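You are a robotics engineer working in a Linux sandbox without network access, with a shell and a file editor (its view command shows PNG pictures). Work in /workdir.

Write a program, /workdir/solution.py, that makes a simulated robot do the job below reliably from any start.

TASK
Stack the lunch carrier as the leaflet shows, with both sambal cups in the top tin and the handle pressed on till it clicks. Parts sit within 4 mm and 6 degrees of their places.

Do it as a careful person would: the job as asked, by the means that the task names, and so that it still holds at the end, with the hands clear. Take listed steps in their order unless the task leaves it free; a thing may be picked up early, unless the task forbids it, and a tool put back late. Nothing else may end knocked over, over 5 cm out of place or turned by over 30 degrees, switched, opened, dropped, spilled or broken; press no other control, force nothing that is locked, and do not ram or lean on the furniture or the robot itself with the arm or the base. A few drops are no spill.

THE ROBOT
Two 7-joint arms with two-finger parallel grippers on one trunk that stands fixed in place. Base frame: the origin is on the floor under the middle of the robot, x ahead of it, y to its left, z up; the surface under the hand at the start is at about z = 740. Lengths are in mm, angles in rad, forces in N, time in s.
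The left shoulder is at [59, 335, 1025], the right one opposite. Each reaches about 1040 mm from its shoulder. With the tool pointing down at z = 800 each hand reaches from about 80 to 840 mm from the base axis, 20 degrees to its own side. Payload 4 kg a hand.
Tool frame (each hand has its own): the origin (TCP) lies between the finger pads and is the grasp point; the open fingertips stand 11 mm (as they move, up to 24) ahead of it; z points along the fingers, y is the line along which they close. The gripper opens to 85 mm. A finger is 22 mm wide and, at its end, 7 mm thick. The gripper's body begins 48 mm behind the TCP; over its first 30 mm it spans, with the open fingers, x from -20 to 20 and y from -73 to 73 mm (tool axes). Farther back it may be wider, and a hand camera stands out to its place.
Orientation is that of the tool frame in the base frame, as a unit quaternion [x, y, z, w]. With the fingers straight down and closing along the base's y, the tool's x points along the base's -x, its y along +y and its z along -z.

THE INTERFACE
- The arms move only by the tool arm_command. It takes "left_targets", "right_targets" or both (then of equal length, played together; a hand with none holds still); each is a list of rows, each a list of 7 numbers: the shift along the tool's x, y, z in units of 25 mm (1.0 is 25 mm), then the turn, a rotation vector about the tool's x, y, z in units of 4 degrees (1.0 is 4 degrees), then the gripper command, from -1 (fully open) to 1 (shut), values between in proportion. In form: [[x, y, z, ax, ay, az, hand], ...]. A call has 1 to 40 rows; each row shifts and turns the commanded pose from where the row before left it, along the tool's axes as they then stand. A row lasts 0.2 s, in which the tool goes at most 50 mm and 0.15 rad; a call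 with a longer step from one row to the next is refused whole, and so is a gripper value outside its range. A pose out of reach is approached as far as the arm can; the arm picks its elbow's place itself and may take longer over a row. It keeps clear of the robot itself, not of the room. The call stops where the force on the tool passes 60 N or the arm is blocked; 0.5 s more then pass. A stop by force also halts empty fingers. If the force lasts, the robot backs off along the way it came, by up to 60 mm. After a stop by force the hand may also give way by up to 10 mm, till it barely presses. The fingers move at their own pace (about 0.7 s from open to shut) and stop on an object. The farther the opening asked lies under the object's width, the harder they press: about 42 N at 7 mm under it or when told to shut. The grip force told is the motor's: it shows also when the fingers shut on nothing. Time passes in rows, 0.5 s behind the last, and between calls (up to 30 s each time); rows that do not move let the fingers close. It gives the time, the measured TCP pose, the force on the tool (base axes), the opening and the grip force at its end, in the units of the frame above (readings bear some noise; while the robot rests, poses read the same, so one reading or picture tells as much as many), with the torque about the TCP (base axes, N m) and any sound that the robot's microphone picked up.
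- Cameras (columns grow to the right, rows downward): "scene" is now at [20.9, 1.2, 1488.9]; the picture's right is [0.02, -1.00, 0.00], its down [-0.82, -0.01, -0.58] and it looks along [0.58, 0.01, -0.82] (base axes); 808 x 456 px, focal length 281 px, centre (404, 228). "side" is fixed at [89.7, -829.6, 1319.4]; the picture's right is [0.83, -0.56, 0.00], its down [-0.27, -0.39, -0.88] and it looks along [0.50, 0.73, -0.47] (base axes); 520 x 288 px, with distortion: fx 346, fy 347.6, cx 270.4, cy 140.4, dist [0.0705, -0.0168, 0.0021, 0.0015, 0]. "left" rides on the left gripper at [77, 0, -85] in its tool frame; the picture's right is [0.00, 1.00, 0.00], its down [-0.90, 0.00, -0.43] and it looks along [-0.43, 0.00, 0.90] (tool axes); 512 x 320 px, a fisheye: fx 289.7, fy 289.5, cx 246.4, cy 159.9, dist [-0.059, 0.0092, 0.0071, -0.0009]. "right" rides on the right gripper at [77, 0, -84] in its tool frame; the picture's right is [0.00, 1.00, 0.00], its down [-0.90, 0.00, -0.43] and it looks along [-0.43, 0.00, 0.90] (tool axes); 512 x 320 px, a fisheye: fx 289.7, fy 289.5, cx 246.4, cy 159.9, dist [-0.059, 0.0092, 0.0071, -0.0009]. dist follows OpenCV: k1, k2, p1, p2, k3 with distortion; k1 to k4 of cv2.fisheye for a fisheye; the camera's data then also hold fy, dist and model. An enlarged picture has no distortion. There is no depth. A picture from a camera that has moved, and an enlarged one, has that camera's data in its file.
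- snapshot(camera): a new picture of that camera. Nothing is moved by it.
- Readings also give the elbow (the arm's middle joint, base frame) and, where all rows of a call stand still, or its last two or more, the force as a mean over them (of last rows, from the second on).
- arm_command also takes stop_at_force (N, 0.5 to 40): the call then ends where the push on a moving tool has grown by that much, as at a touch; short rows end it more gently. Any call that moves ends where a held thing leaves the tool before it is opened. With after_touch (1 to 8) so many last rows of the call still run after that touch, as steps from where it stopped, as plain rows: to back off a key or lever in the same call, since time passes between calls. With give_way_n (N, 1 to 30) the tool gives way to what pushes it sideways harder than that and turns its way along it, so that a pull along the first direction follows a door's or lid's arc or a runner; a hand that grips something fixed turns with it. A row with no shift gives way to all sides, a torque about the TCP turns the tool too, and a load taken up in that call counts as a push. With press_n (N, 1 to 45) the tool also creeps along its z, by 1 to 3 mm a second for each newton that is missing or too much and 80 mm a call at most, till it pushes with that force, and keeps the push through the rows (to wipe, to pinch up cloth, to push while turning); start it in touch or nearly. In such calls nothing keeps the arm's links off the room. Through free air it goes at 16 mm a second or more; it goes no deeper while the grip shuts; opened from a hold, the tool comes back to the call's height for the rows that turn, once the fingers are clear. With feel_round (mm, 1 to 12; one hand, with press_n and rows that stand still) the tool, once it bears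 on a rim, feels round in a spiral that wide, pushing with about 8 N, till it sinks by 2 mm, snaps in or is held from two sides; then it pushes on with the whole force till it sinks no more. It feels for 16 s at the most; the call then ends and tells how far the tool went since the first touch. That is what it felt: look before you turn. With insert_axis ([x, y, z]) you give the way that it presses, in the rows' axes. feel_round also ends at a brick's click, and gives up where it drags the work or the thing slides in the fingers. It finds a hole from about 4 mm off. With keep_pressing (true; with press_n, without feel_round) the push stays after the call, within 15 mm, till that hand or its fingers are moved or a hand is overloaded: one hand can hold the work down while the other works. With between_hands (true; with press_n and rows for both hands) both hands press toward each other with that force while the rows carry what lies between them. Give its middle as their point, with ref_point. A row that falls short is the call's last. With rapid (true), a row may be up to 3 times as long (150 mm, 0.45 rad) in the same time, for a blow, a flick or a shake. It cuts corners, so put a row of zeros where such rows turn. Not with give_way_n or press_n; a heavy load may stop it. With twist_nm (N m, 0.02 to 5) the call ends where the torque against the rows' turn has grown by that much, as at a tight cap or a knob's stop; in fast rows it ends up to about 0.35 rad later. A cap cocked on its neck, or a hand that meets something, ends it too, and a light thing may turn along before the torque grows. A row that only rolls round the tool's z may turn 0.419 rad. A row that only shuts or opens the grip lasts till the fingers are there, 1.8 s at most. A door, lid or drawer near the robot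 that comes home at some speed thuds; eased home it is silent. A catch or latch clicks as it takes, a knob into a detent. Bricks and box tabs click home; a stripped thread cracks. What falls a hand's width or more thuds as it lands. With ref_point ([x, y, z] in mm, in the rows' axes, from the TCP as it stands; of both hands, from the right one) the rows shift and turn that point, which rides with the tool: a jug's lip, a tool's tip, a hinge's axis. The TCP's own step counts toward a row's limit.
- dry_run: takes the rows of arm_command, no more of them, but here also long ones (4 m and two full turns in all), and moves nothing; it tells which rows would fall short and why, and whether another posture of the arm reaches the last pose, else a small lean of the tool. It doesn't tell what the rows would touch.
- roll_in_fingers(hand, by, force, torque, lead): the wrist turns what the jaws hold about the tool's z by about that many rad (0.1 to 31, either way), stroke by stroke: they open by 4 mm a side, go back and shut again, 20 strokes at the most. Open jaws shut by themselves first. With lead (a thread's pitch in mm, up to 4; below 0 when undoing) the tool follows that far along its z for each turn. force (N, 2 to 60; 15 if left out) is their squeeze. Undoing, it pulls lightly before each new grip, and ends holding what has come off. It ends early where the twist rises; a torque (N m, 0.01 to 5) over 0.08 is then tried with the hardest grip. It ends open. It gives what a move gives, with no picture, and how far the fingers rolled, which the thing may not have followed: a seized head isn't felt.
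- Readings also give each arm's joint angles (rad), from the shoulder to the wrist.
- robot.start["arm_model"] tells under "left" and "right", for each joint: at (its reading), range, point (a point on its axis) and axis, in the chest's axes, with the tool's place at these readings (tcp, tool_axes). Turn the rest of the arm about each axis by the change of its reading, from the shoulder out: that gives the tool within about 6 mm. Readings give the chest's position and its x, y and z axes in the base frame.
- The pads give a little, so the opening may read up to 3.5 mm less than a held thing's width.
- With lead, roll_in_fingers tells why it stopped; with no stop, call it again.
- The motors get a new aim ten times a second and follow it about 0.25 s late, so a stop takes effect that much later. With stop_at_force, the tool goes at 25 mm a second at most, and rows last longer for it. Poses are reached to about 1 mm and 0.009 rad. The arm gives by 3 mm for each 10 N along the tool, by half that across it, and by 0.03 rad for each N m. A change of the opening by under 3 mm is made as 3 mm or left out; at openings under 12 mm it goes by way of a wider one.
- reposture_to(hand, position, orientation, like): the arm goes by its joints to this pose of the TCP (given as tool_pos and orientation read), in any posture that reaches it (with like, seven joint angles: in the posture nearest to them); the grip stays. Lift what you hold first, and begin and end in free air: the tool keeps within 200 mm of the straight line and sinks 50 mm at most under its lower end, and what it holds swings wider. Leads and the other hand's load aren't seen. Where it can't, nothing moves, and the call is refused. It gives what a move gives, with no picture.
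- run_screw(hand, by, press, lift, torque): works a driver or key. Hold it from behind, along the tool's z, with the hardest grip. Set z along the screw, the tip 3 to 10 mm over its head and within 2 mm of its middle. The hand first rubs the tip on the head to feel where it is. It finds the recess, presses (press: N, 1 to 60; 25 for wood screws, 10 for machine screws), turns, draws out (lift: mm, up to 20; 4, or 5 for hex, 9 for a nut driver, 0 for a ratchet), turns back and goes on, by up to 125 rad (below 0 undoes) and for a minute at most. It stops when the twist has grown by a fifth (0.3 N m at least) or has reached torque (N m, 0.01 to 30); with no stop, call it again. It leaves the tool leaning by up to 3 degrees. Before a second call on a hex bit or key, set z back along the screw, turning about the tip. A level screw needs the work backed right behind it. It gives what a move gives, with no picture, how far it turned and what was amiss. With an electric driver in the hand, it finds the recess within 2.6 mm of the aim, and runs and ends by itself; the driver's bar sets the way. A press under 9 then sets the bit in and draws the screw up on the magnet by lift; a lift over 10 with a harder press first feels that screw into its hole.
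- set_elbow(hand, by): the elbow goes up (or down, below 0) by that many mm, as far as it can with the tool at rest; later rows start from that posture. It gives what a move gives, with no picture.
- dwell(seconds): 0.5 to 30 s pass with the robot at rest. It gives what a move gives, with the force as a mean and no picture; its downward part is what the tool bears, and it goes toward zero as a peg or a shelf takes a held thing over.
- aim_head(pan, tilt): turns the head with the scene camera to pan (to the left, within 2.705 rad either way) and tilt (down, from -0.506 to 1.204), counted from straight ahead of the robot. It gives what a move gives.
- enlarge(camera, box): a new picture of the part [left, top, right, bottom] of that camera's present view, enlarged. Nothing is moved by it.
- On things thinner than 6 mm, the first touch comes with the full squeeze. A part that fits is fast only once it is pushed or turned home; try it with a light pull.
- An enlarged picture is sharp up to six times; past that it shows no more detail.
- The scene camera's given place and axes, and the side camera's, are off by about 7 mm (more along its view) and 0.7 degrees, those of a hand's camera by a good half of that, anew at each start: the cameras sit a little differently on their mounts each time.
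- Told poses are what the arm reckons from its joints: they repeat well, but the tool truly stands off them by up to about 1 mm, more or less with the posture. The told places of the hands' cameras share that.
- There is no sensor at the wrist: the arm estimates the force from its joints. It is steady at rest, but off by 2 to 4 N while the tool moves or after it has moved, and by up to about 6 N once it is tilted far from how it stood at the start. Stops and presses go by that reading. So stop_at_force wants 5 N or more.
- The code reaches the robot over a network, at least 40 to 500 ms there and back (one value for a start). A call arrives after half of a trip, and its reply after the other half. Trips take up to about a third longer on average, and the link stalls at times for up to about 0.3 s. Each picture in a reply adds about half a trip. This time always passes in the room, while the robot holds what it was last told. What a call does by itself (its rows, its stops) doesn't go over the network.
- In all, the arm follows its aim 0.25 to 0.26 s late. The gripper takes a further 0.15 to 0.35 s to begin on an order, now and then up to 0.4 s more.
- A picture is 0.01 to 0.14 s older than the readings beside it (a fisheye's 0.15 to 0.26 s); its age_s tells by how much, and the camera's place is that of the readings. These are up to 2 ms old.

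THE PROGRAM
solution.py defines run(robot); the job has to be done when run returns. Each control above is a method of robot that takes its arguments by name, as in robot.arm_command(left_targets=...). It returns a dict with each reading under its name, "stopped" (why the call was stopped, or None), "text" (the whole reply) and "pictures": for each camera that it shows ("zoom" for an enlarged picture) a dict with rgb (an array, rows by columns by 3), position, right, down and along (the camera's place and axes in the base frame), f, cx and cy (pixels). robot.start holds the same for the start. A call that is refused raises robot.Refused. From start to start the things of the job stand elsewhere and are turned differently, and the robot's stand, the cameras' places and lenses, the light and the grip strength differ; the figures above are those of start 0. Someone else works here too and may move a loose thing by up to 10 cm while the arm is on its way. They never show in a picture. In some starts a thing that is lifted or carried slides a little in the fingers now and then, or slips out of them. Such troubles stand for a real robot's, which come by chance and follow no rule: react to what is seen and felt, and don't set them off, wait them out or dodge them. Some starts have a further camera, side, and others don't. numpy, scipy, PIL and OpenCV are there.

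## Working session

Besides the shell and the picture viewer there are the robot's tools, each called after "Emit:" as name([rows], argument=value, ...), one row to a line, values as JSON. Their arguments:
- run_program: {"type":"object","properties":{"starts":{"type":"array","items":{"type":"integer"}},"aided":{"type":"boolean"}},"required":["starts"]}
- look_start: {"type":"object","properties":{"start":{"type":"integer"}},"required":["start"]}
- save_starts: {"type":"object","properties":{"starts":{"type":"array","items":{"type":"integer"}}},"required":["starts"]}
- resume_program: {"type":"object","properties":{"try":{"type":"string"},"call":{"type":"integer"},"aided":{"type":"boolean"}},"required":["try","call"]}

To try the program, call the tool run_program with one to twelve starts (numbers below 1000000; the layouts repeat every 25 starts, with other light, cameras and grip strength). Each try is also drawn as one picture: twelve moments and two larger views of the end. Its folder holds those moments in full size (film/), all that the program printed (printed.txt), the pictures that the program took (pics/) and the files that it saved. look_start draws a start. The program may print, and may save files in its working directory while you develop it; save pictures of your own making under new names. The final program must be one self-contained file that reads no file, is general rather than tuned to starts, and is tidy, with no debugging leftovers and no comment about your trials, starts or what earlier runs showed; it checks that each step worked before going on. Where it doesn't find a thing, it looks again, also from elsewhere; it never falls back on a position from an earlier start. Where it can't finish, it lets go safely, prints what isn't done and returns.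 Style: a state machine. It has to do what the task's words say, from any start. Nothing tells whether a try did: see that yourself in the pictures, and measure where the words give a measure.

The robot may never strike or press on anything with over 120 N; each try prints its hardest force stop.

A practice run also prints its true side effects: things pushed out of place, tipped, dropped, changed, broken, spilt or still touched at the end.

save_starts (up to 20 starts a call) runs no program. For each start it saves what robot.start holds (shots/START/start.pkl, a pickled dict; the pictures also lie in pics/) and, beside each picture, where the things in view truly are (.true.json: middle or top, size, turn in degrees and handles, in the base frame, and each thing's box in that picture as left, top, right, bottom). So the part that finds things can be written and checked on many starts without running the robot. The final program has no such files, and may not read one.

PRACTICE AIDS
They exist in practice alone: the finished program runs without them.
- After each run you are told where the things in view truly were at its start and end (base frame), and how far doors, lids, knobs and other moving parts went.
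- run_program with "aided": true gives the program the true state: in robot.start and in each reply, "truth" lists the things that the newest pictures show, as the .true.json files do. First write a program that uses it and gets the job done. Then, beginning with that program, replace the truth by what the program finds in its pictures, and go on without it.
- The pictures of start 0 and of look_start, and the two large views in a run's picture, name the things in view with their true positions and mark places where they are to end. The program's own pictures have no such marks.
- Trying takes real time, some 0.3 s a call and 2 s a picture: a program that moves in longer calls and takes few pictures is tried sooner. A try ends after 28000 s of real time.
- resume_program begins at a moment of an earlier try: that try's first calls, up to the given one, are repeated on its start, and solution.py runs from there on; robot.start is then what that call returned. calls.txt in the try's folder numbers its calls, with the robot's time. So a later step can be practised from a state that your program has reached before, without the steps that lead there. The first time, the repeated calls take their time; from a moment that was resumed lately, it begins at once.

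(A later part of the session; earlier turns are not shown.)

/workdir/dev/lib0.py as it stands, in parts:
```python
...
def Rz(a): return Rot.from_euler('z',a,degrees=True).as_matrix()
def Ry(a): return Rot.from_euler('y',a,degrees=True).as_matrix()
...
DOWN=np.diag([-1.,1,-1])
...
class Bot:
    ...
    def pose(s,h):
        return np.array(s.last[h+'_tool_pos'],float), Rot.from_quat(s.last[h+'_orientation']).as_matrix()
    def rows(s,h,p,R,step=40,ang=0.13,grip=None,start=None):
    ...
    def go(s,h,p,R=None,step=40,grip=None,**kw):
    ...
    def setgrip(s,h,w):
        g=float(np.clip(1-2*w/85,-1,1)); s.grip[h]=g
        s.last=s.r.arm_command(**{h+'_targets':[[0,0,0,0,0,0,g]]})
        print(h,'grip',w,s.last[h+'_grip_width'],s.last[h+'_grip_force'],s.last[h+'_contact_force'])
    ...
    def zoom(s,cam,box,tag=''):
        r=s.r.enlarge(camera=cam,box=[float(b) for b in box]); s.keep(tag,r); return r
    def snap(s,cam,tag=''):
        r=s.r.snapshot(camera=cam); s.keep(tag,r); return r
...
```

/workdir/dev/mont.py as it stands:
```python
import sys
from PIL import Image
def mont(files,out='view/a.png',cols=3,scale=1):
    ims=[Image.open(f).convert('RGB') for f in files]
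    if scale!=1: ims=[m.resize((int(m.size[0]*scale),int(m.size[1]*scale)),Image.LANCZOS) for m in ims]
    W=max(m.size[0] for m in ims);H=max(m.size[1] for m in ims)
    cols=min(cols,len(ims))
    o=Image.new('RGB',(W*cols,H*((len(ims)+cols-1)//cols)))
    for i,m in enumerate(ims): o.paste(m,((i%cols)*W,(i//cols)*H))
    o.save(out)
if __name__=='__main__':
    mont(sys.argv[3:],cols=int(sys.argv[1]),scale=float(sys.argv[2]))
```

View /workdir/view/a.png

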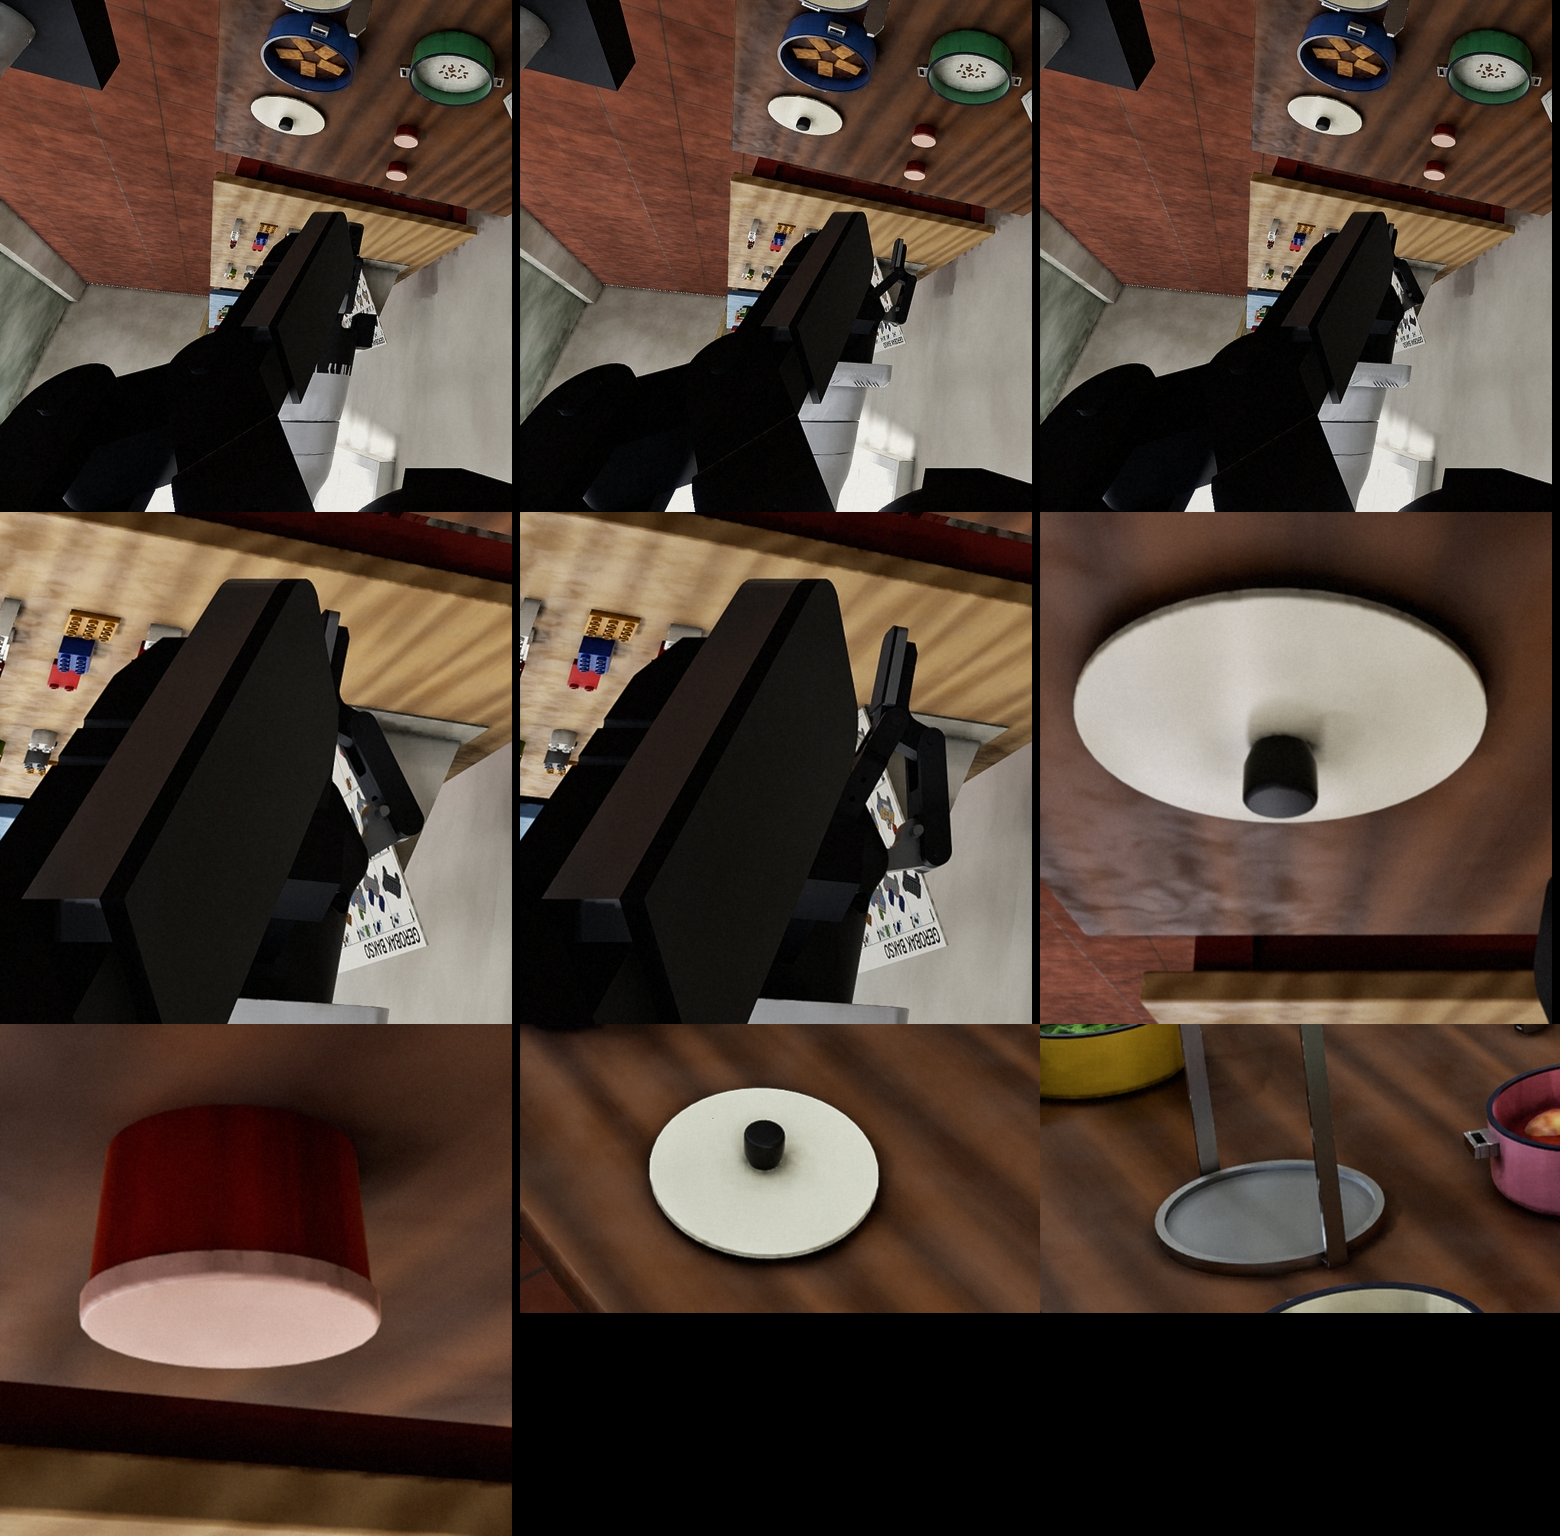

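```bash
cd /workdir; cat > dev/e4.py <<'E'
def run(robot):
    b=Bot(robot)
    b.go('left',[400,480,1100],Rz(50)@DOWN)
    # tool z perpendicular to the head camera's ray
    r=robot.aim_head(pan=0,tilt=0.5); print(r.keys()); b.last=r
    R0=Ry(28)@DOWN
    b.go('right',[450,-120,1130],Rz(-20)@Ry(20)@DOWN)
    r=b.snap('scene'); c=r['pictures']['scene']
    def z(tag):
        p,R=b.pose('right'); v=p-R[:,2]*100-c['position']
        u=np.array([v@c['right'],v@c['down']])/(v@c['along'])*c['f']+[c['cx'],c['cy']]
        b.zoom('scene',[u[0]-70,u[1]-85,u[0]+70,u[1]+85],tag)
    b.setgrip('right',3)
    z('front')
    p,R=b.pose('right')
    b.go('right',p,R@Rz(90)); z('side')
E
cat dev/lib0.py dev/e4.py > solution.py
```

```text
(no output)
```

Emit:
run_program(starts=[0])

```text
start 0: the program ran to its end; ended at 11 s after 8 calls; force stops 0; side effects: none; picture: runs/007_start0/film.png
truly, at the start (base frame, mm): lunch carrier frame middle [469.0, 236.0, 863.0], turned -83.0 degrees; green lunch tin middle [639.0, -83.0, 763.0], turned 22.0 degrees; yellow lunch tin middle [463.0, 501.0, 763.0], turned 29.0 degrees; blue lunch tin middle [455.0, -154.0, 763.0], turned -90.0 degrees; pink lunch tin middle [645.0, 183.0, 763.0], turned -10.0 degrees; cream lunch tin middle [424.0, 12.0, 763.0], turned 88.0 degrees; sambal cup middle [679.0, -459.0, 753.0], turned -171.0 degrees; sambal cup middle [648.0, -311.0, 753.0], turned 111.0 degrees; lunch carrier lid middle [448.0, -369.0, 756.0], turned -25.0 degrees; lunch carrier handle middle [732.0, 465.0, 749.0], turned 97.0 degrees
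truly, at the end (base frame, mm): lunch carrier frame middle [469.0, 236.0, 863.0], turned -83.0 degrees; green lunch tin middle [639.0, -83.0, 763.0], turned 22.0 degrees; yellow lunch tin middle [463.0, 501.0, 763.0], turned 29.0 degrees; blue lunch tin middle [455.0, -154.0, 763.0], turned -90.0 degrees; pink lunch tin middle [645.0, 183.0, 763.0], turned -10.0 degrees; cream lunch tin middle [424.0, 12.0, 763.0], turned 88.0 degrees; sambal cup middle [679.0, -459.0, 753.0], turned -171.0 degrees; sambal cup middle [648.0, -311.0, 753.0], turned 111.0 degrees; lunch carrier lid middle [448.0, -369.0, 756.0], turned -25.0 degrees; lunch carrier handle middle [732.0, 465.0, 749.0], turned 97.0 degrees
left go [ 400.  480. 1100.] err [ 0.8 -0.5  0.4] 0.26 F [-0.7, 0.2, -1.3] w 85.2 j [-0.642, 0.152, -0.272, 1.524, 0.044, 1.47, 2.639] None []
dict_keys(['stopped', 'text', 'time', 'left_tool_pos', 'left_orientation', 'left_contact_force', 'left_torque', 'left_grip_width', 'left_grip_force', 'left_joint angles', 'left_elbow', 'right_tool_pos', 'right_orientation', 'right_contact_force', 'right_torque', 'right_grip_width', 'right_grip_force', 'right_joint angles', 'right_elbow', 'chest position', 'chest axes', 'head pan, tilt', 'pictures'])
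right go [ 450. -120. 1130.] err [0.9 0.1 0.3] 0.26 F [-0.1, -2.1, -0.8] w 85.2 j [0.03, 0.592, -0.684, 0.946, 0.073, 1.908, 2.155] None []
right grip 3 2.0 0.0 [-0.4, -1.8, -0.7]
right go [ 450.7 -120.  1130.2] err [-0.1  0.3 -0.1] 0.1 F [-1.7, 1.0, -0.7] w 2.0 j [0.19, 0.532, -0.305, 0.956, -0.105, 1.909, 0.726] None []
```

```bash
cd /workdir; cat > dev/t1.py <<'E'
import pickle,numpy as np,cv2
from scipy.spatial.transform import Rotation as Rot
L=pickle.load(open('runs/007_start0/log.pkl','rb'))
outs=[]
for tag,r,last in L[1:]:
    c=r['pictures']['zoom']; p=np.array(last['right_tool_pos']);R=Rot.from_quat(last['right_orientation']).as_matrix()
    s=2.0
    a=np.arange(-120,120,1/s); z=np.arange(-330,50,1/s)
    A,Z=np.meshgrid(a,z)
    if tag=='front': P=np.stack([0*A+30,A,Z],-1)
    else: P=np.stack([A,0*A,Z],-1)
    v=P@R.T+p-c['position']
    u=(v@c['right'])/(v@c['along'])*c['f']+c['cx']; w=(v@c['down'])/(v@c['along'])*c['f']+c['cy']
    im=cv2.remap(c['rgb'][...,::-1].copy(),u.astype('f4'),w.astype('f4'),cv2.INTER_CUBIC)
    im=(255*(im/255.)**0.6).astype('u1')
    for k in range(-120,121,20):
        cv2.line(im,(int((k+120)*s),0),(int((k+120)*s),im.shape[0]),(0,200,0),1); cv2.putText(im,str(k),(int((k+120)*s),10),0,0.35,(0,0,255))
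    for k in range(-320,41,20):
        cv2.line(im,(0,int((k+330)*s)),(im.shape[1],int((k+330)*s)),(0,200,0),1); cv2.putText(im,str(k),(0,int((k+330)*s)),0,0.35,(0,0,255))
    outs.append(im); print(R.T@(c['position']-p))
cv2.imwrite('view/a.png',np.hstack(outs))
E
python3 dev/t1.py
```

```text
[ 535.53038235  -25.20184596 -230.90813441]
[ -25.89286649 -535.54457272 -230.63917728]
```

View /workdir/view/a.png

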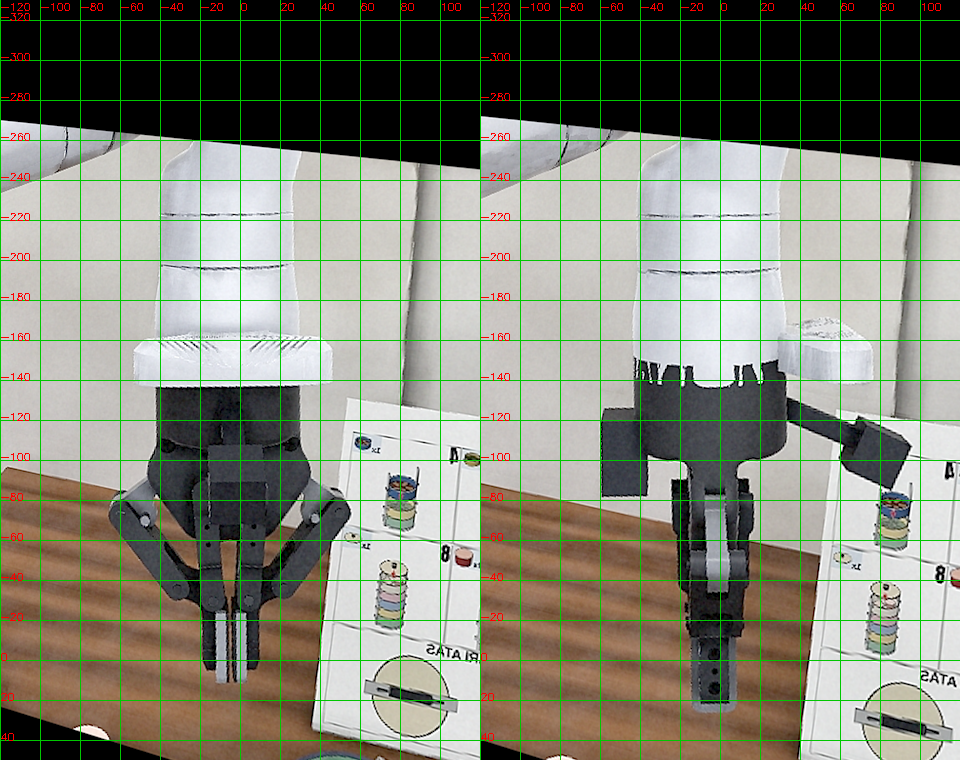

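```bash
cd /workdir; cat > dev/t2.py <<'E'
import pickle,numpy as np,cv2
def rect(c,O,ex,ey,xr,yr,s,step):
    a=np.arange(xr[0],xr[1],1/s); z=np.arange(yr[0],yr[1],1/s)
    A,Z=np.meshgrid(a,z)
    v=np.array(O)+A[...,None]*np.array(ex)+Z[...,None]*np.array(ey)-c['position']
    u=(v@c['right'])/(v@c['along'])*c['f']+c['cx']; w=(v@c['down'])/(v@c['along'])*c['f']+c['cy']
    im=cv2.remap(c['rgb'][...,::-1].copy(),u.astype('f4'),w.astype('f4'),cv2.INTER_CUBIC)
    im=(255*(im/255.)**0.6).astype('u1')
    for k in range(xr[0],xr[1],step):
        x=int((k-xr[0])*s); cv2.line(im,(x,0),(x,6),(0,255,0),1); 
        if k%(2*step)==0: cv2.putText(im,str(k),(x-8,18),0,0.35,(0,255,255))
        for m in range(yr[0],yr[1],step): cv2.circle(im,(x,int((m-yr[0])*s)),1,(0,255,0),-1)
    for k in range(yr[0],yr[1],step):
        if k%(2*step)==0: cv2.putText(im,str(k),(0,int((k-yr[0])*s)+4),0,0.35,(0,255,255))
    return im
if __name__=='__main__':
    L={t:r['pictures'].get('zoom') for t,r,l in pickle.load(open('runs/005_start0/log.pkl','rb'))}
    H={t:r['pictures'].get('zoom') for t,r,l in pickle.load(open('runs/004_start0/log.pkl','rb'))}
    def U(a): a=np.radians(a); return np.array([np.cos(a),np.sin(a),0])
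    Z=np.array([0,0,1.])
    a=rect(H['h1'],[732,465,760],U(97),U(7),(-80,80),(-40,40),8,5)
    b=rect(L['cream'],[424,12,786],U(88),U(178),(-80,80),(-70,70),4,5)
    c=rect(L['tipface'],np.array([469,236,987])+67.5*U(-83),U(7),-Z,(-20,20),(-10,40),8,5)
    d=rect(L['lug'],[424,12,778],U(88),U(178),(-80,-40),(-20,20),8,5)
    o=np.zeros((1200,1280,3),'u1'); o[:640]=a; o[640:,:640]=b; o[640:1040,640:960]=c; o[640:960,960:]=d
    cv2.imwrite('view/a.png',o)
E
python3 dev/t2.py
```

```text
(no output)
```

View /workdir/view/a.png

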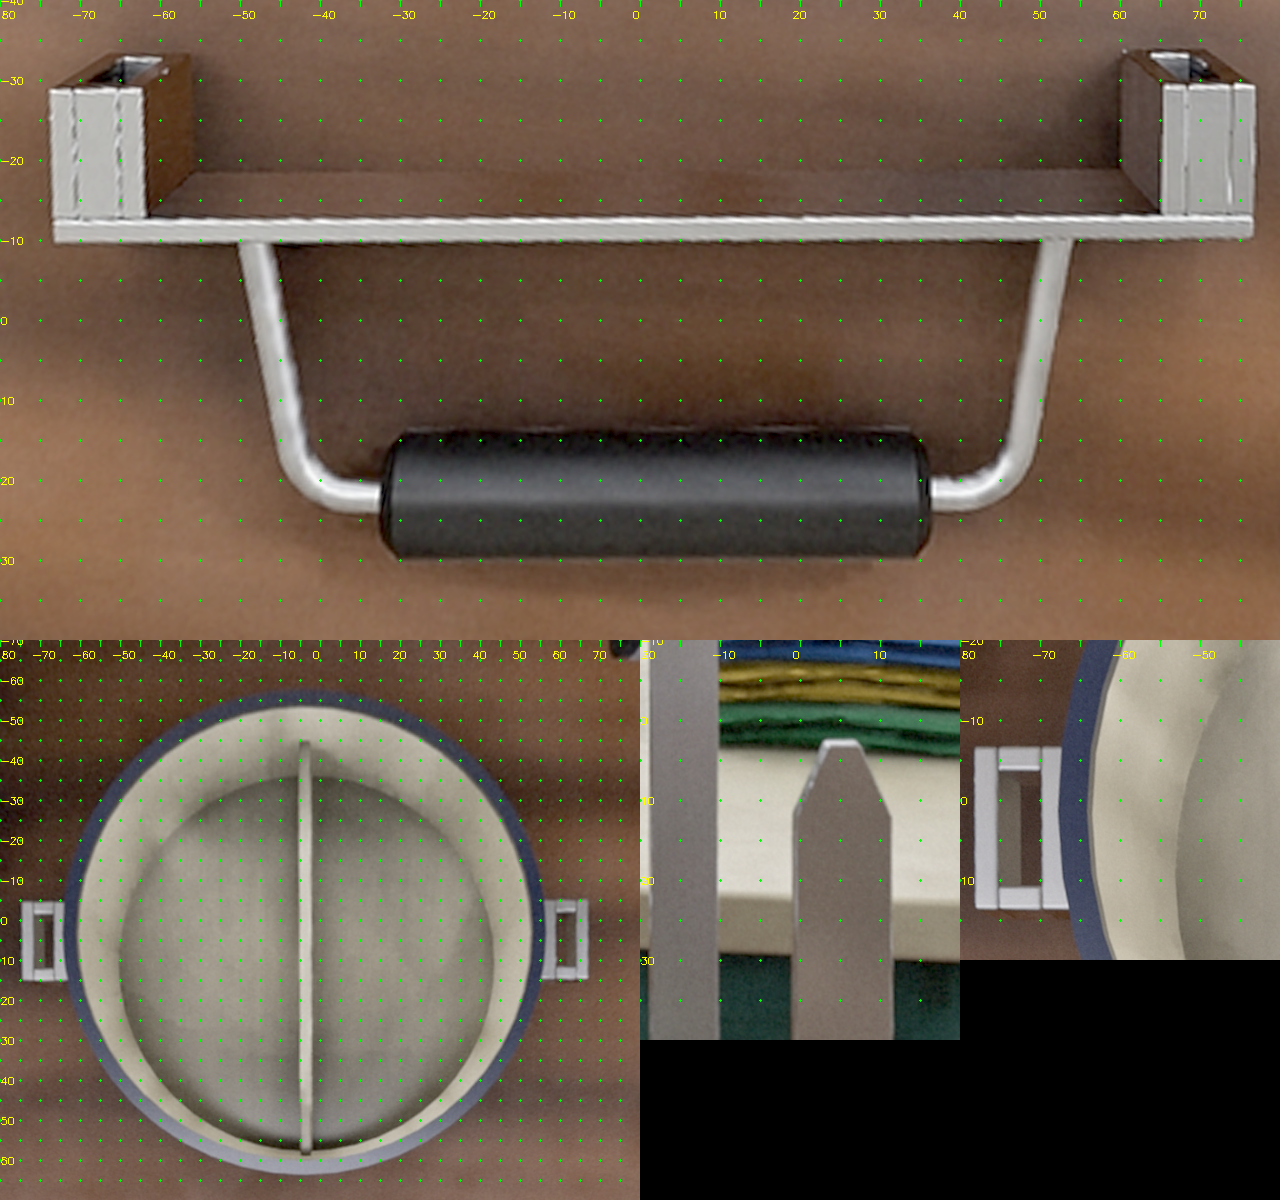

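```bash
cd /workdir
cat > dev/kin.py <<'E'
import numpy as np, pickle, json
from scipy.spatial.transform import Rotation as Rot
def Rz(a): return Rot.from_euler('z',a,degrees=True).as_matrix()
def Ry(a): return Rot.from_euler('y',a,degrees=True).as_matrix()
def Rx(a): return Rot.from_euler('x',a,degrees=True).as_matrix()
DOWN=np.diag([-1.,1,-1])
class Chain:
    def __init__(s,m,chest):
        s.at=np.array(m['at']); s.lim=np.array(m['range']); s.pt=np.array(m['point'])+chest
        ax=np.array(m['axis']); s.ax=ax/np.linalg.norm(ax,axis=1)[:,None]
        s.tcp=np.array(m['tcp'])+chest; s.R0=np.array(m['tool_axes']).T
        s.K=np.array([np.cross(np.eye(3),a) for a in s.ax]); s.K2=s.K@s.K
    def fk(s,q):
        R=np.eye(3);t=np.zeros(3);A=np.empty((7,3));P=np.empty((7,3))
        d=q-s.at
        Q=np.eye(3)+np.sin(d)[:,None,None]*s.K+(1-np.cos(d))[:,None,None]*s.K2
        for i in range(7):
            A[i]=R@s.ax[i];P[i]=R@s.pt[i]+t
            R=R@Q[i]; t=P[i]-R@s.pt[i]
        p=R@s.tcp+t
        return p,R@s.R0,np.vstack([np.cross(A,p-P).T/300,A.T]),P
    def step(s,q,p,R,it=4):
        for _ in range(it):
            p0,R0,J,_=s.fk(q)
            E=R@R0.T
            e=np.r_[(p-p0)/300,0.5*np.array([E[2,1]-E[1,2],E[0,2]-E[2,0],E[1,0]-E[0,1]])]
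            if np.abs(e).max()<1e-3: break
            q=q+J.T@np.linalg.solve(J@J.T+1e-3*np.eye(6),e)
        return q,np.abs(e).max()
if __name__=='__main__':
    d=pickle.load(open('shots/0/start.pkl','rb'))
    for h,seq in (('right',[([560,-200,1000],DOWN),([560,-200,1000],Rz(-90)@DOWN),([560,-300,950],DOWN),([448,-280.6,842.7],Rz(-90)@Ry(-35)@DOWN),([560,-300,950],Rz(-90)@Ry(-35)@DOWN),([647.2,-371.7,822.6],Rz(-70)@Ry(-45)@DOWN)]),('left',[([400,480,1100],Rz(50)@DOWN)])):
        c=Chain(d['arm_model'][h],np.array(d['chest position'])); q=c.at.copy()
        for p,R in seq:
            p0,R0,_,_=c.fk(q); rv=Rot.from_matrix(R0.T@R).as_rotvec()
            for t in np.linspace(0,1,15): q,e=c.step(q,p0+(np.array(p)-p0)*t,R0@Rot.from_rotvec(rv*t).as_matrix())
            print(h,np.round(q,3),round(e,4))
E
python3 dev/kin.py; grep -o "j \[.*\] N" runs/006_start0/printed.txt
```

```text
right [-0.116  0.62  -0.676  1.278  0.38   1.37   2.599] 0.0004
right [ 0.078  0.551 -0.302  1.287  0.161  1.327  1.194] 0.0003
right [-0.332  0.627 -0.667  1.44   0.398  1.211  2.759] 0.0003
right [ 0.5    0.685 -0.04   1.832  0.629  1.065  0.601] 0.0
right [ 0.369  0.68  -0.038  1.383  0.591  1.385  0.965] 0.0006
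right [0.348 0.916 0.069 1.52  0.965 0.944 0.926] 0.0008
left [-0.661  0.154 -0.289  1.525  0.044  1.47   2.64 ] 0.0
j [-0.117, 0.623, -0.679, 1.274, 0.38, 1.374, 2.599] N
j [-0.637, 1.272, -2.569, 1.436, 1.293, 2.047, 3.056] N
j [-0.613, 1.312, -2.615, 1.452, 1.311, 2.047, 3.063] N
j [0.075, 0.55, -0.309, 1.288, 0.166, 1.325, 1.19] N
j [-0.34, 0.63, -0.681, 1.44, 0.405, 1.215, 2.751] N
j [0.487, 0.689, -0.059, 1.829, 0.641, 1.077, 0.586] N
j [0.354, 0.682, -0.063, 1.377, 0.602, 1.398, 0.96] N
j [0.339, 0.922, 0.051, 1.515, 0.986, 0.962, 0.911] N
j [0.492, 0.616, -0.026, 1.646, 0.867, 1.208, 0.942] N
```

```bash
cd /workdir; cat > dev/t3.py <<'E'
from kin import *
def U(a): a=np.radians(a); return np.array([np.cos(a),np.sin(a),0])
def go(c,q,p,psi,lean,S):
    # from natural start, interpolate delta
    p0,R0,_,_=c.fk(q); az=lambda p:np.degrees(np.arctan2(p[1]-S[1],p[0]-S[0]))
    psi0=np.degrees(np.arctan2(R0[1,0],R0[0,0]))
    d0=(psi0-az(p0)-180)%360; d1=(psi-az(p)-180)%360
    for t in np.linspace(0,1,16):
        pt=p0+(p-p0)*t; y=az(pt)+180+d0+(d1-d0)*t
        q,e=c.step(q,pt,Rz(y-180)@DOWN@Ry(-lean*t),6)
    m=np.minimum(q-c.lim[:,0],c.lim[:,1]-q).min()
    _,_,_,P=c.fk(q)
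    return q,e,m,np.linalg.norm(P[5]-P[1])
for s in range(25):
    d=pickle.load(open(f'shots/{s}/start.pkl','rb'))
    T=json.load(open(f'shots/{s}/pics/000_scene.true.json'))['things']
    F=np.array(T[0]['centre'][:2]+[1045.]); y=T[0]['yaw']
    out=f'{s} {F[:2]} {y}'
    for h in ('left','right'):
        c=Chain(d['arm_model'][h],np.array(d['chest position'])); S=c.pt[1]
        res=[]
        for lean in (0,10,20,30,-10,-20,-30):
            for psi in (y,y+180):
                for side in (1,-1):
                    p=F+side*58.5*U(psi+90)
                    q,e,m,D=go(c,c.at.copy(),p,psi,lean,S)
                    if e<2e-3 and m>0.1 and D<722: res.append(lean)
        out+=f' | {h}: {sorted(set(res))}'
    print(out)
print((DOWN@Ry(-20)).round(2))
E
cd dev && ln -sfn ../shots shots && python3 t3.py
```

```text
0 [469. 236.] -83.0 | left: [-30, -20, -10, 0, 10, 20, 30] | right: [-30, -20, -10, 10, 20, 30]
1 [671. -35.] -84.0 | left: [-30, -20, -10, 10, 20] | right: [-30, -20, -10, 0, 10, 20, 30]
2 [595. 136.] 94.0 | left: [-30, -20, -10, 0, 10, 20, 30] | right: [-30, -20, -10, 10, 20, 30]
3 [640.  56.] 24.0 | left: [-30, -20, -10, 0, 10, 20, 30] | right: [-30, -20, -10, 10, 20, 30]
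4 [564.  27.] 8.0 | left: [-30, -20, -10, 0, 10, 20, 30] | right: [-30, -20, -10, 0, 10, 20, 30]
5 [611.  47.] 169.0 | left: [-30, -20, -10, 0, 10, 20, 30] | right: [-30, -20, -10, 0, 10, 20, 30]
6 [695.  20.] 2.0 | left: [-30, -20, -10, 10, 20, 30] | right: [-30, -20, 20, 30]
7 [615. 114.] -89.0 | left: [-30, -20, -10, 0, 10, 20, 30] | right: [-30, -20, -10, 10, 20, 30]
8 [605.  53.] -119.0 | left: [-30, -20, -10, 0, 10, 20, 30] | right: [-30, -20, -10, 10, 20, 30]
9 [470. -73.] 67.0 | left: [-30, -20, -10, 0, 10, 20, 30] | right: [-30, -20, -10, 0, 10, 20, 30]
10 [704. -54.] 98.0 | left: [-30, -20, 20] | right: [-30, -20, -10, 10, 20]
11 [620. -22.] -114.0 | left: [-30, -20, -10, 0, 10, 20, 30] | right: [-30, -20, -10, 0, 10, 20, 30]
12 [498.  73.] -3.0 | left: [-30, -20, -10, 0, 10, 20, 30] | right: [-30, -20, -10, 0, 10, 20, 30]
13 [635. -85.] 163.0 | left: [-30, -20, -10, 10, 20, 30] | right: [-30, -20, -10, 0, 10, 20, 30]
14 [699. -90.] -2.0 | left: [-30, -20, 20, 30] | right: [-30, -20, -10, 10, 20, 30]
15 [655.   0.] 8.0 | left: [-30, -20, -10, 10, 20, 30] | right: [-30, -20, -10, 10, 20, 30]
16 [687.  76.] -112.0 | left: [-30, -20, -10, 0, 10, 20, 30] | right: [-30, -20, 20]
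17 [ 654. -120.] 56.0 | left: [] | right: [-30]
18 [390. 194.] -11.0 | left: [-30, -20, -10, 0, 10, 20, 30] | right: [-30, -20, -10, 0, 10, 20, 30]
19 [710. 104.] -117.0 | left: [-30, -20, -10, 0, 10, 20, 30] | right: [-30]
20 [496.  14.] -101.0 | left: [-30, -20, -10, 0, 10, 20, 30] | right: [-30, -20, -10, 0, 10, 20, 30]
21 [463.   0.] 88.0 | left: [-30, -20, -10, 0, 10, 20, 30] | right: [-30, -20, -10, 0, 10, 20, 30]
22 [595.  72.] 174.0 | left: [-30, -20, -10, 0, 10, 20, 30] | right: [-30, -20, -10, 0, 10, 20, 30]
23 [546.  40.] -178.0 | left: [-30, -20, -10, 0, 10, 20, 30] | right: [-30, -20, -10, 0, 10, 20, 30]
24 [675. -32.] 89.0 | left: [-30, -20, -10, 10, 20] | right: [-30, -20, -10, 0, 10, 20, 30]
[[-0.94  0.    0.34]
 [ 0.    1.    0.  ]
 [-0.34  0.   -0.94]]
```

```bash
cd /workdir; cat > dev/e5.py <<'E'
def run(robot):
    b=Bot(robot)
    l=b.rows('left',np.array([330,520,1130.]),Rz(75)@DOWN,40); r=b.rows('right',np.array([330,-520,1130.]),Rz(-75)@DOWN,40)
    n=max(len(l),len(r)); z=[[0,0,0,0,0,0,-1]]
    b.last=robot.arm_command(left_targets=l+z*(n-len(l)),right_targets=r+z*(n-len(r)))
    print(b.last['left_joint angles'],b.last['right_joint angles'])
    robot.aim_head(pan=0,tilt=0.9)
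    r=b.snap('scene','wide'); c=r['pictures']['scene']
    def px(P):
        v=np.array(P)-c['position']; return np.array([v@c['right'],v@c['down']])/(v@c['along'])*c['f']+[c['cx'],c['cy']]
    for sg in (1,-1):
        U=np.array([px([x,y*sg,z]) for x in (270,1000) for y in (-130,720) for z in (740,790)])
        b.zoom('scene',np.r_[U.min(0),U.max(0)],'half')
    U=np.array([px([x,y,z]) for x,z in ((800,740),(1000,1020)) for y in (-330,330)])
    b.zoom('scene',np.r_[U.min(0),U.max(0)],'leaflet')
    T=r['truth']
    F=[t for t in T if 'frame' in t['name']][0]['centre']
    U=np.array([px([F[0]+x,F[1]+y,z]) for x in (-80,80) for y in (-80,80) for z in (740,1000)])
    b.zoom('scene',np.r_[U.min(0),U.max(0)],'frame')
E
cat dev/lib0.py dev/e5.py > solution.py
```

```text
(no output)
```

Emit:
run_program(starts=[25,26,27,28,29,30], aided=true)

```text
start 25: the program ran to its end; ended at 7 s after 7 calls; force stops 0; side effects: none; picture: runs/008_start25/film.png
truly, at the start (base frame, mm): lunch carrier frame middle [469.0, 236.0, 863.0], turned -83.0 degrees; green lunch tin middle [639.0, -83.0, 763.0], turned 22.0 degrees; yellow lunch tin middle [463.0, 501.0, 763.0], turned 29.0 degrees; blue lunch tin middle [455.0, -154.0, 763.0], turned -90.0 degrees; pink lunch tin middle [645.0, 183.0, 763.0], turned -10.0 degrees; cream lunch tin middle [424.0, 12.0, 763.0], turned 88.0 degrees; sambal cup middle [679.0, -459.0, 753.0], turned -171.0 degrees; sambal cup middle [648.0, -311.0, 753.0], turned 111.0 degrees; lunch carrier lid middle [448.0, -369.0, 756.0], turned -25.0 degrees; lunch carrier handle middle [732.0, 465.0, 749.0], turned 97.0 degrees
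truly, at the end (base frame, mm): lunch carrier frame middle [469.0, 236.0, 863.0], turned -83.0 degrees; green lunch tin middle [639.0, -83.0, 763.0], turned 22.0 degrees; yellow lunch tin middle [463.0, 501.0, 763.0], turned 29.0 degrees; blue lunch tin middle [455.0, -154.0, 763.0], turned -90.0 degrees; pink lunch tin middle [645.0, 183.0, 763.0], turned -10.0 degrees; cream lunch tin middle [424.0, 12.0, 763.0], turned 88.0 degrees; sambal cup middle [679.0, -459.0, 753.0], turned -171.0 degrees; sambal cup middle [648.0, -311.0, 753.0], turned 111.0 degrees; lunch carrier lid middle [448.0, -369.0, 756.0], turned -25.0 degrees; lunch carrier handle middle [732.0, 465.0, 749.0], turned 97.0 degrees
[-0.89, 0.045, -0.288, 1.546, 0.014, 1.55, 2.435] [-0.468, 0.031, 0.161, 1.56, -0.007, 1.55, 2.459]

start 26: the program ran to its end; ended at 6 s after 7 calls; force stops 0; side effects: none; picture: runs/008_start26/film.png
truly, at the start (base frame, mm): lunch carrier frame middle [671.0, -35.0, 863.0], turned -84.0 degrees; green lunch tin middle [759.0, -250.0, 763.0], turned -78.0 degrees; yellow lunch tin middle [589.0, 431.0, 763.0], turned -70.0 degrees; blue lunch tin middle [561.0, -223.0, 763.0], turned -74.0 degrees; pink lunch tin middle [735.0, 136.0, 763.0], turned -169.0 degrees; cream lunch tin middle [555.0, 150.0, 763.0], turned -96.0 degrees; sambal cup middle [868.0, -415.0, 753.0], turned 118.0 degrees; sambal cup middle [733.0, -569.0, 753.0], turned -16.0 degrees; lunch carrier lid middle [551.0, -413.0, 756.0], turned -54.0 degrees; lunch carrier handle middle [791.0, 295.0, 749.0], turned 20.0 degrees
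truly, at the end (base frame, mm): lunch carrier frame middle [671.0, -35.0, 863.0], turned -84.0 degrees; green lunch tin middle [759.0, -250.0, 763.0], turned -78.0 degrees; yellow lunch tin middle [589.0, 431.0, 763.0], turned -70.0 degrees; blue lunch tin middle [561.0, -223.0, 763.0], turned -74.0 degrees; pink lunch tin middle [735.0, 136.0, 763.0], turned -169.0 degrees; cream lunch tin middle [555.0, 150.0, 763.0], turned -96.0 degrees; sambal cup middle [868.0, -415.0, 753.0], turned 118.0 degrees; sambal cup middle [733.0, -569.0, 753.0], turned -16.0 degrees; lunch carrier lid middle [551.0, -413.0, 756.0], turned -54.0 degrees; lunch carrier handle middle [791.0, 295.0, 749.0], turned 20.0 degrees
[-0.815, 0.042, -0.204, 1.548, 0.009, 1.55, 2.443] [-1.086, 0.058, -0.499, 1.536, 0.028, 1.557, 2.421]

start 27: the program ran to its end; ended at 6 s after 7 calls; force stops 0; side effects: none; picture: runs/008_start27/film.png
truly, at the start (base frame, mm): lunch carrier frame middle [595.0, 136.0, 863.0], turned 94.0 degrees; green lunch tin middle [481.0, -122.0, 763.0], turned -29.0 degrees; yellow lunch tin middle [405.0, 488.0, 763.0], turned 80.0 degrees; blue lunch tin middle [398.0, 51.0, 763.0], turned 6.0 degrees; pink lunch tin middle [595.0, 346.0, 763.0], turned 29.0 degrees; cream lunch tin middle [382.0, 277.0, 763.0], turned 37.0 degrees; sambal cup middle [600.0, -281.0, 753.0], turned 97.0 degrees; sambal cup middle [615.0, -376.0, 753.0], turned 2.0 degrees; lunch carrier lid middle [361.0, -321.0, 756.0], turned -72.0 degrees; lunch carrier handle middle [553.0, 561.0, 749.0], turned -70.0 degrees
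truly, at the end (base frame, mm): lunch carrier frame middle [595.0, 136.0, 863.0], turned 94.0 degrees; green lunch tin middle [481.0, -122.0, 763.0], turned -29.0 degrees; yellow lunch tin middle [405.0, 488.0, 763.0], turned 80.0 degrees; blue lunch tin middle [398.0, 51.0, 763.0], turned 6.0 degrees; pink lunch tin middle [595.0, 346.0, 763.0], turned 29.0 degrees; cream lunch tin middle [382.0, 277.0, 763.0], turned 37.0 degrees; sambal cup middle [600.0, -281.0, 753.0], turned 97.0 degrees; sambal cup middle [615.0, -376.0, 753.0], turned 2.0 degrees; lunch carrier lid middle [361.0, -321.0, 756.0], turned -72.0 degrees; lunch carrier handle middle [553.0, 561.0, 749.0], turned -70.0 degrees
[-1.564, 0.108, -1.049, 1.531, 0.094, 1.555, 2.346] [-0.545, 0.038, 0.08, 1.552, -0.005, 1.555, 2.457]

start 28: the program ran to its end; ended at 6 s after 7 calls; force stops 0; side effects: none; picture: runs/008_start28/film.png
truly, at the start (base frame, mm): lunch carrier frame middle [640.0, 56.0, 863.0], turned 24.0 degrees; green lunch tin middle [601.0, -132.0, 763.0], turned -90.0 degrees; yellow lunch tin middle [469.0, 465.0, 763.0], turned -51.0 degrees; blue lunch tin middle [436.0, -65.0, 763.0], turned 113.0 degrees; pink lunch tin middle [585.0, 259.0, 763.0], turned 115.0 degrees; cream lunch tin middle [415.0, 226.0, 763.0], turned 83.0 degrees; sambal cup middle [728.0, -220.0, 753.0], turned 139.0 degrees; sambal cup middle [444.0, -252.0, 753.0], turned -81.0 degrees; lunch carrier lid middle [497.0, -402.0, 756.0], turned 104.0 degrees; lunch carrier handle middle [653.0, 491.0, 749.0], turned 114.0 degrees
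truly, at the end (base frame, mm): lunch carrier frame middle [640.0, 56.0, 863.0], turned 24.0 degrees; green lunch tin middle [601.0, -132.0, 763.0], turned -90.0 degrees; yellow lunch tin middle [469.0, 465.0, 763.0], turned -51.0 degrees; blue lunch tin middle [436.0, -65.0, 763.0], turned 113.0 degrees; pink lunch tin middle [585.0, 259.0, 763.0], turned 115.0 degrees; cream lunch tin middle [415.0, 226.0, 763.0], turned 83.0 degrees; sambal cup middle [728.0, -220.0, 753.0], turned 139.0 degrees; sambal cup middle [444.0, -252.0, 753.0], turned -81.0 degrees; lunch carrier lid middle [497.0, -402.0, 756.0], turned 104.0 degrees; lunch carrier handle middle [653.0, 491.0, 749.0], turned 114.0 degrees
[-0.538, 0.037, 0.089, 1.552, -0.007, 1.553, 2.456] [-0.84, 0.047, -0.236, 1.539, 0.012, 1.559, 2.436]

start 29: the program ran to its end; ended at 6 s after 7 calls; force stops 0; side effects: none; picture: runs/008_start29/film.png
truly, at the start (base frame, mm): lunch carrier frame middle [564.0, 27.0, 863.0], turned 8.0 degrees; green lunch tin middle [691.0, -199.0, 763.0], turned -97.0 degrees; yellow lunch tin middle [603.0, 481.0, 763.0], turned 172.0 degrees; blue lunch tin middle [514.0, -238.0, 763.0], turned -131.0 degrees; pink lunch tin middle [704.0, 209.0, 763.0], turned 154.0 degrees; cream lunch tin middle [483.0, 231.0, 763.0], turned -120.0 degrees; sambal cup middle [723.0, -384.0, 753.0], turned -94.0 degrees; sambal cup middle [731.0, -507.0, 753.0], turned -33.0 degrees; lunch carrier lid middle [537.0, -429.0, 756.0], turned -85.0 degrees; lunch carrier handle middle [787.0, 421.0, 749.0], turned 138.0 degrees
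truly, at the end (base frame, mm): lunch carrier frame middle [564.0, 27.0, 863.0], turned 8.0 degrees; green lunch tin middle [691.0, -199.0, 763.0], turned -97.0 degrees; yellow lunch tin middle [603.0, 481.0, 763.0], turned 172.0 degrees; blue lunch tin middle [514.0, -238.0, 763.0], turned -131.0 degrees; pink lunch tin middle [704.0, 209.0, 763.0], turned 154.0 degrees; cream lunch tin middle [483.0, 231.0, 763.0], turned -120.0 degrees; sambal cup middle [723.0, -384.0, 753.0], turned -94.0 degrees; sambal cup middle [731.0, -507.0, 753.0], turned -33.0 degrees; lunch carrier lid middle [537.0, -429.0, 756.0], turned -85.0 degrees; lunch carrier handle middle [787.0, 421.0, 749.0], turned 138.0 degrees
[-0.588, 0.038, 0.037, 1.552, -0.005, 1.555, 2.45] [-0.757, 0.04, -0.145, 1.55, 0.005, 1.552, 2.449]

start 30: the program ran to its end; ended at 5 s after 7 calls; force stops 0; side effects: none; picture: runs/008_start30/film.png
truly, at the start (base frame, mm): lunch carrier frame middle [611.0, 47.0, 863.0], turned 169.0 degrees; green lunch tin middle [607.0, -116.0, 763.0], turned -11.0 degrees; yellow lunch tin middle [390.0, 354.0, 763.0], turned 123.0 degrees; blue lunch tin middle [382.0, -106.0, 763.0], turned -143.0 degrees; pink lunch tin middle [606.0, 237.0, 763.0], turned -9.0 degrees; cream lunch tin middle [384.0, 156.0, 763.0], turned -101.0 degrees; sambal cup middle [590.0, -249.0, 753.0], turned -62.0 degrees; sambal cup middle [700.0, -268.0, 753.0], turned -13.0 degrees; lunch carrier lid middle [389.0, -321.0, 756.0], turned -12.0 degrees; lunch carrier handle middle [698.0, 410.0, 749.0], turned -125.0 degrees; lunch carrier leaflet middle [830.0, 16.0, 873.0], turned -96.0 degrees
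truly, at the end (base frame, mm): lunch carrier frame middle [611.0, 47.0, 863.0], turned 169.0 degrees; green lunch tin middle [607.0, -116.0, 763.0], turned -11.0 degrees; yellow lunch tin middle [390.0, 354.0, 763.0], turned 123.0 degrees; blue lunch tin middle [382.0, -106.0, 763.0], turned -143.0 degrees; pink lunch tin middle [606.0, 237.0, 763.0], turned -9.0 degrees; cream lunch tin middle [384.0, 156.0, 763.0], turned -101.0 degrees; sambal cup middle [590.0, -249.0, 753.0], turned -62.0 degrees; sambal cup middle [700.0, -268.0, 753.0], turned -13.0 degrees; lunch carrier lid middle [389.0, -321.0, 756.0], turned -12.0 degrees; lunch carrier handle middle [698.0, 410.0, 749.0], turned -125.0 degrees
[-1.052, 0.054, -0.459, 1.538, 0.023, 1.555, 2.428] [-0.857, 0.047, -0.258, 1.543, 0.014, 1.555, 2.431]
```

```bash
cd /workdir; ls runs/008_start25/pics/; python3 dev/mont.py 2 1 runs/008_start2{6,7,9}/pics/00{4,5}_zoom.png; cp view/a.png view/b.png;  python3 dev/mont.py 3 0.65 runs/008_start*/pics/006_zoom.png
```

```text
000_left.json
000_left.png
000_right.json
000_right.png
000_scene.json
000_scene.png
000_side.json
000_side.png
003_scene.json
003_scene.png
004_zoom.json
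004_zoom.png
005_zoom.json
005_zoom.png
006_zoom.json
006_zoom.png
007_zoom.json
007_zoom.png
```

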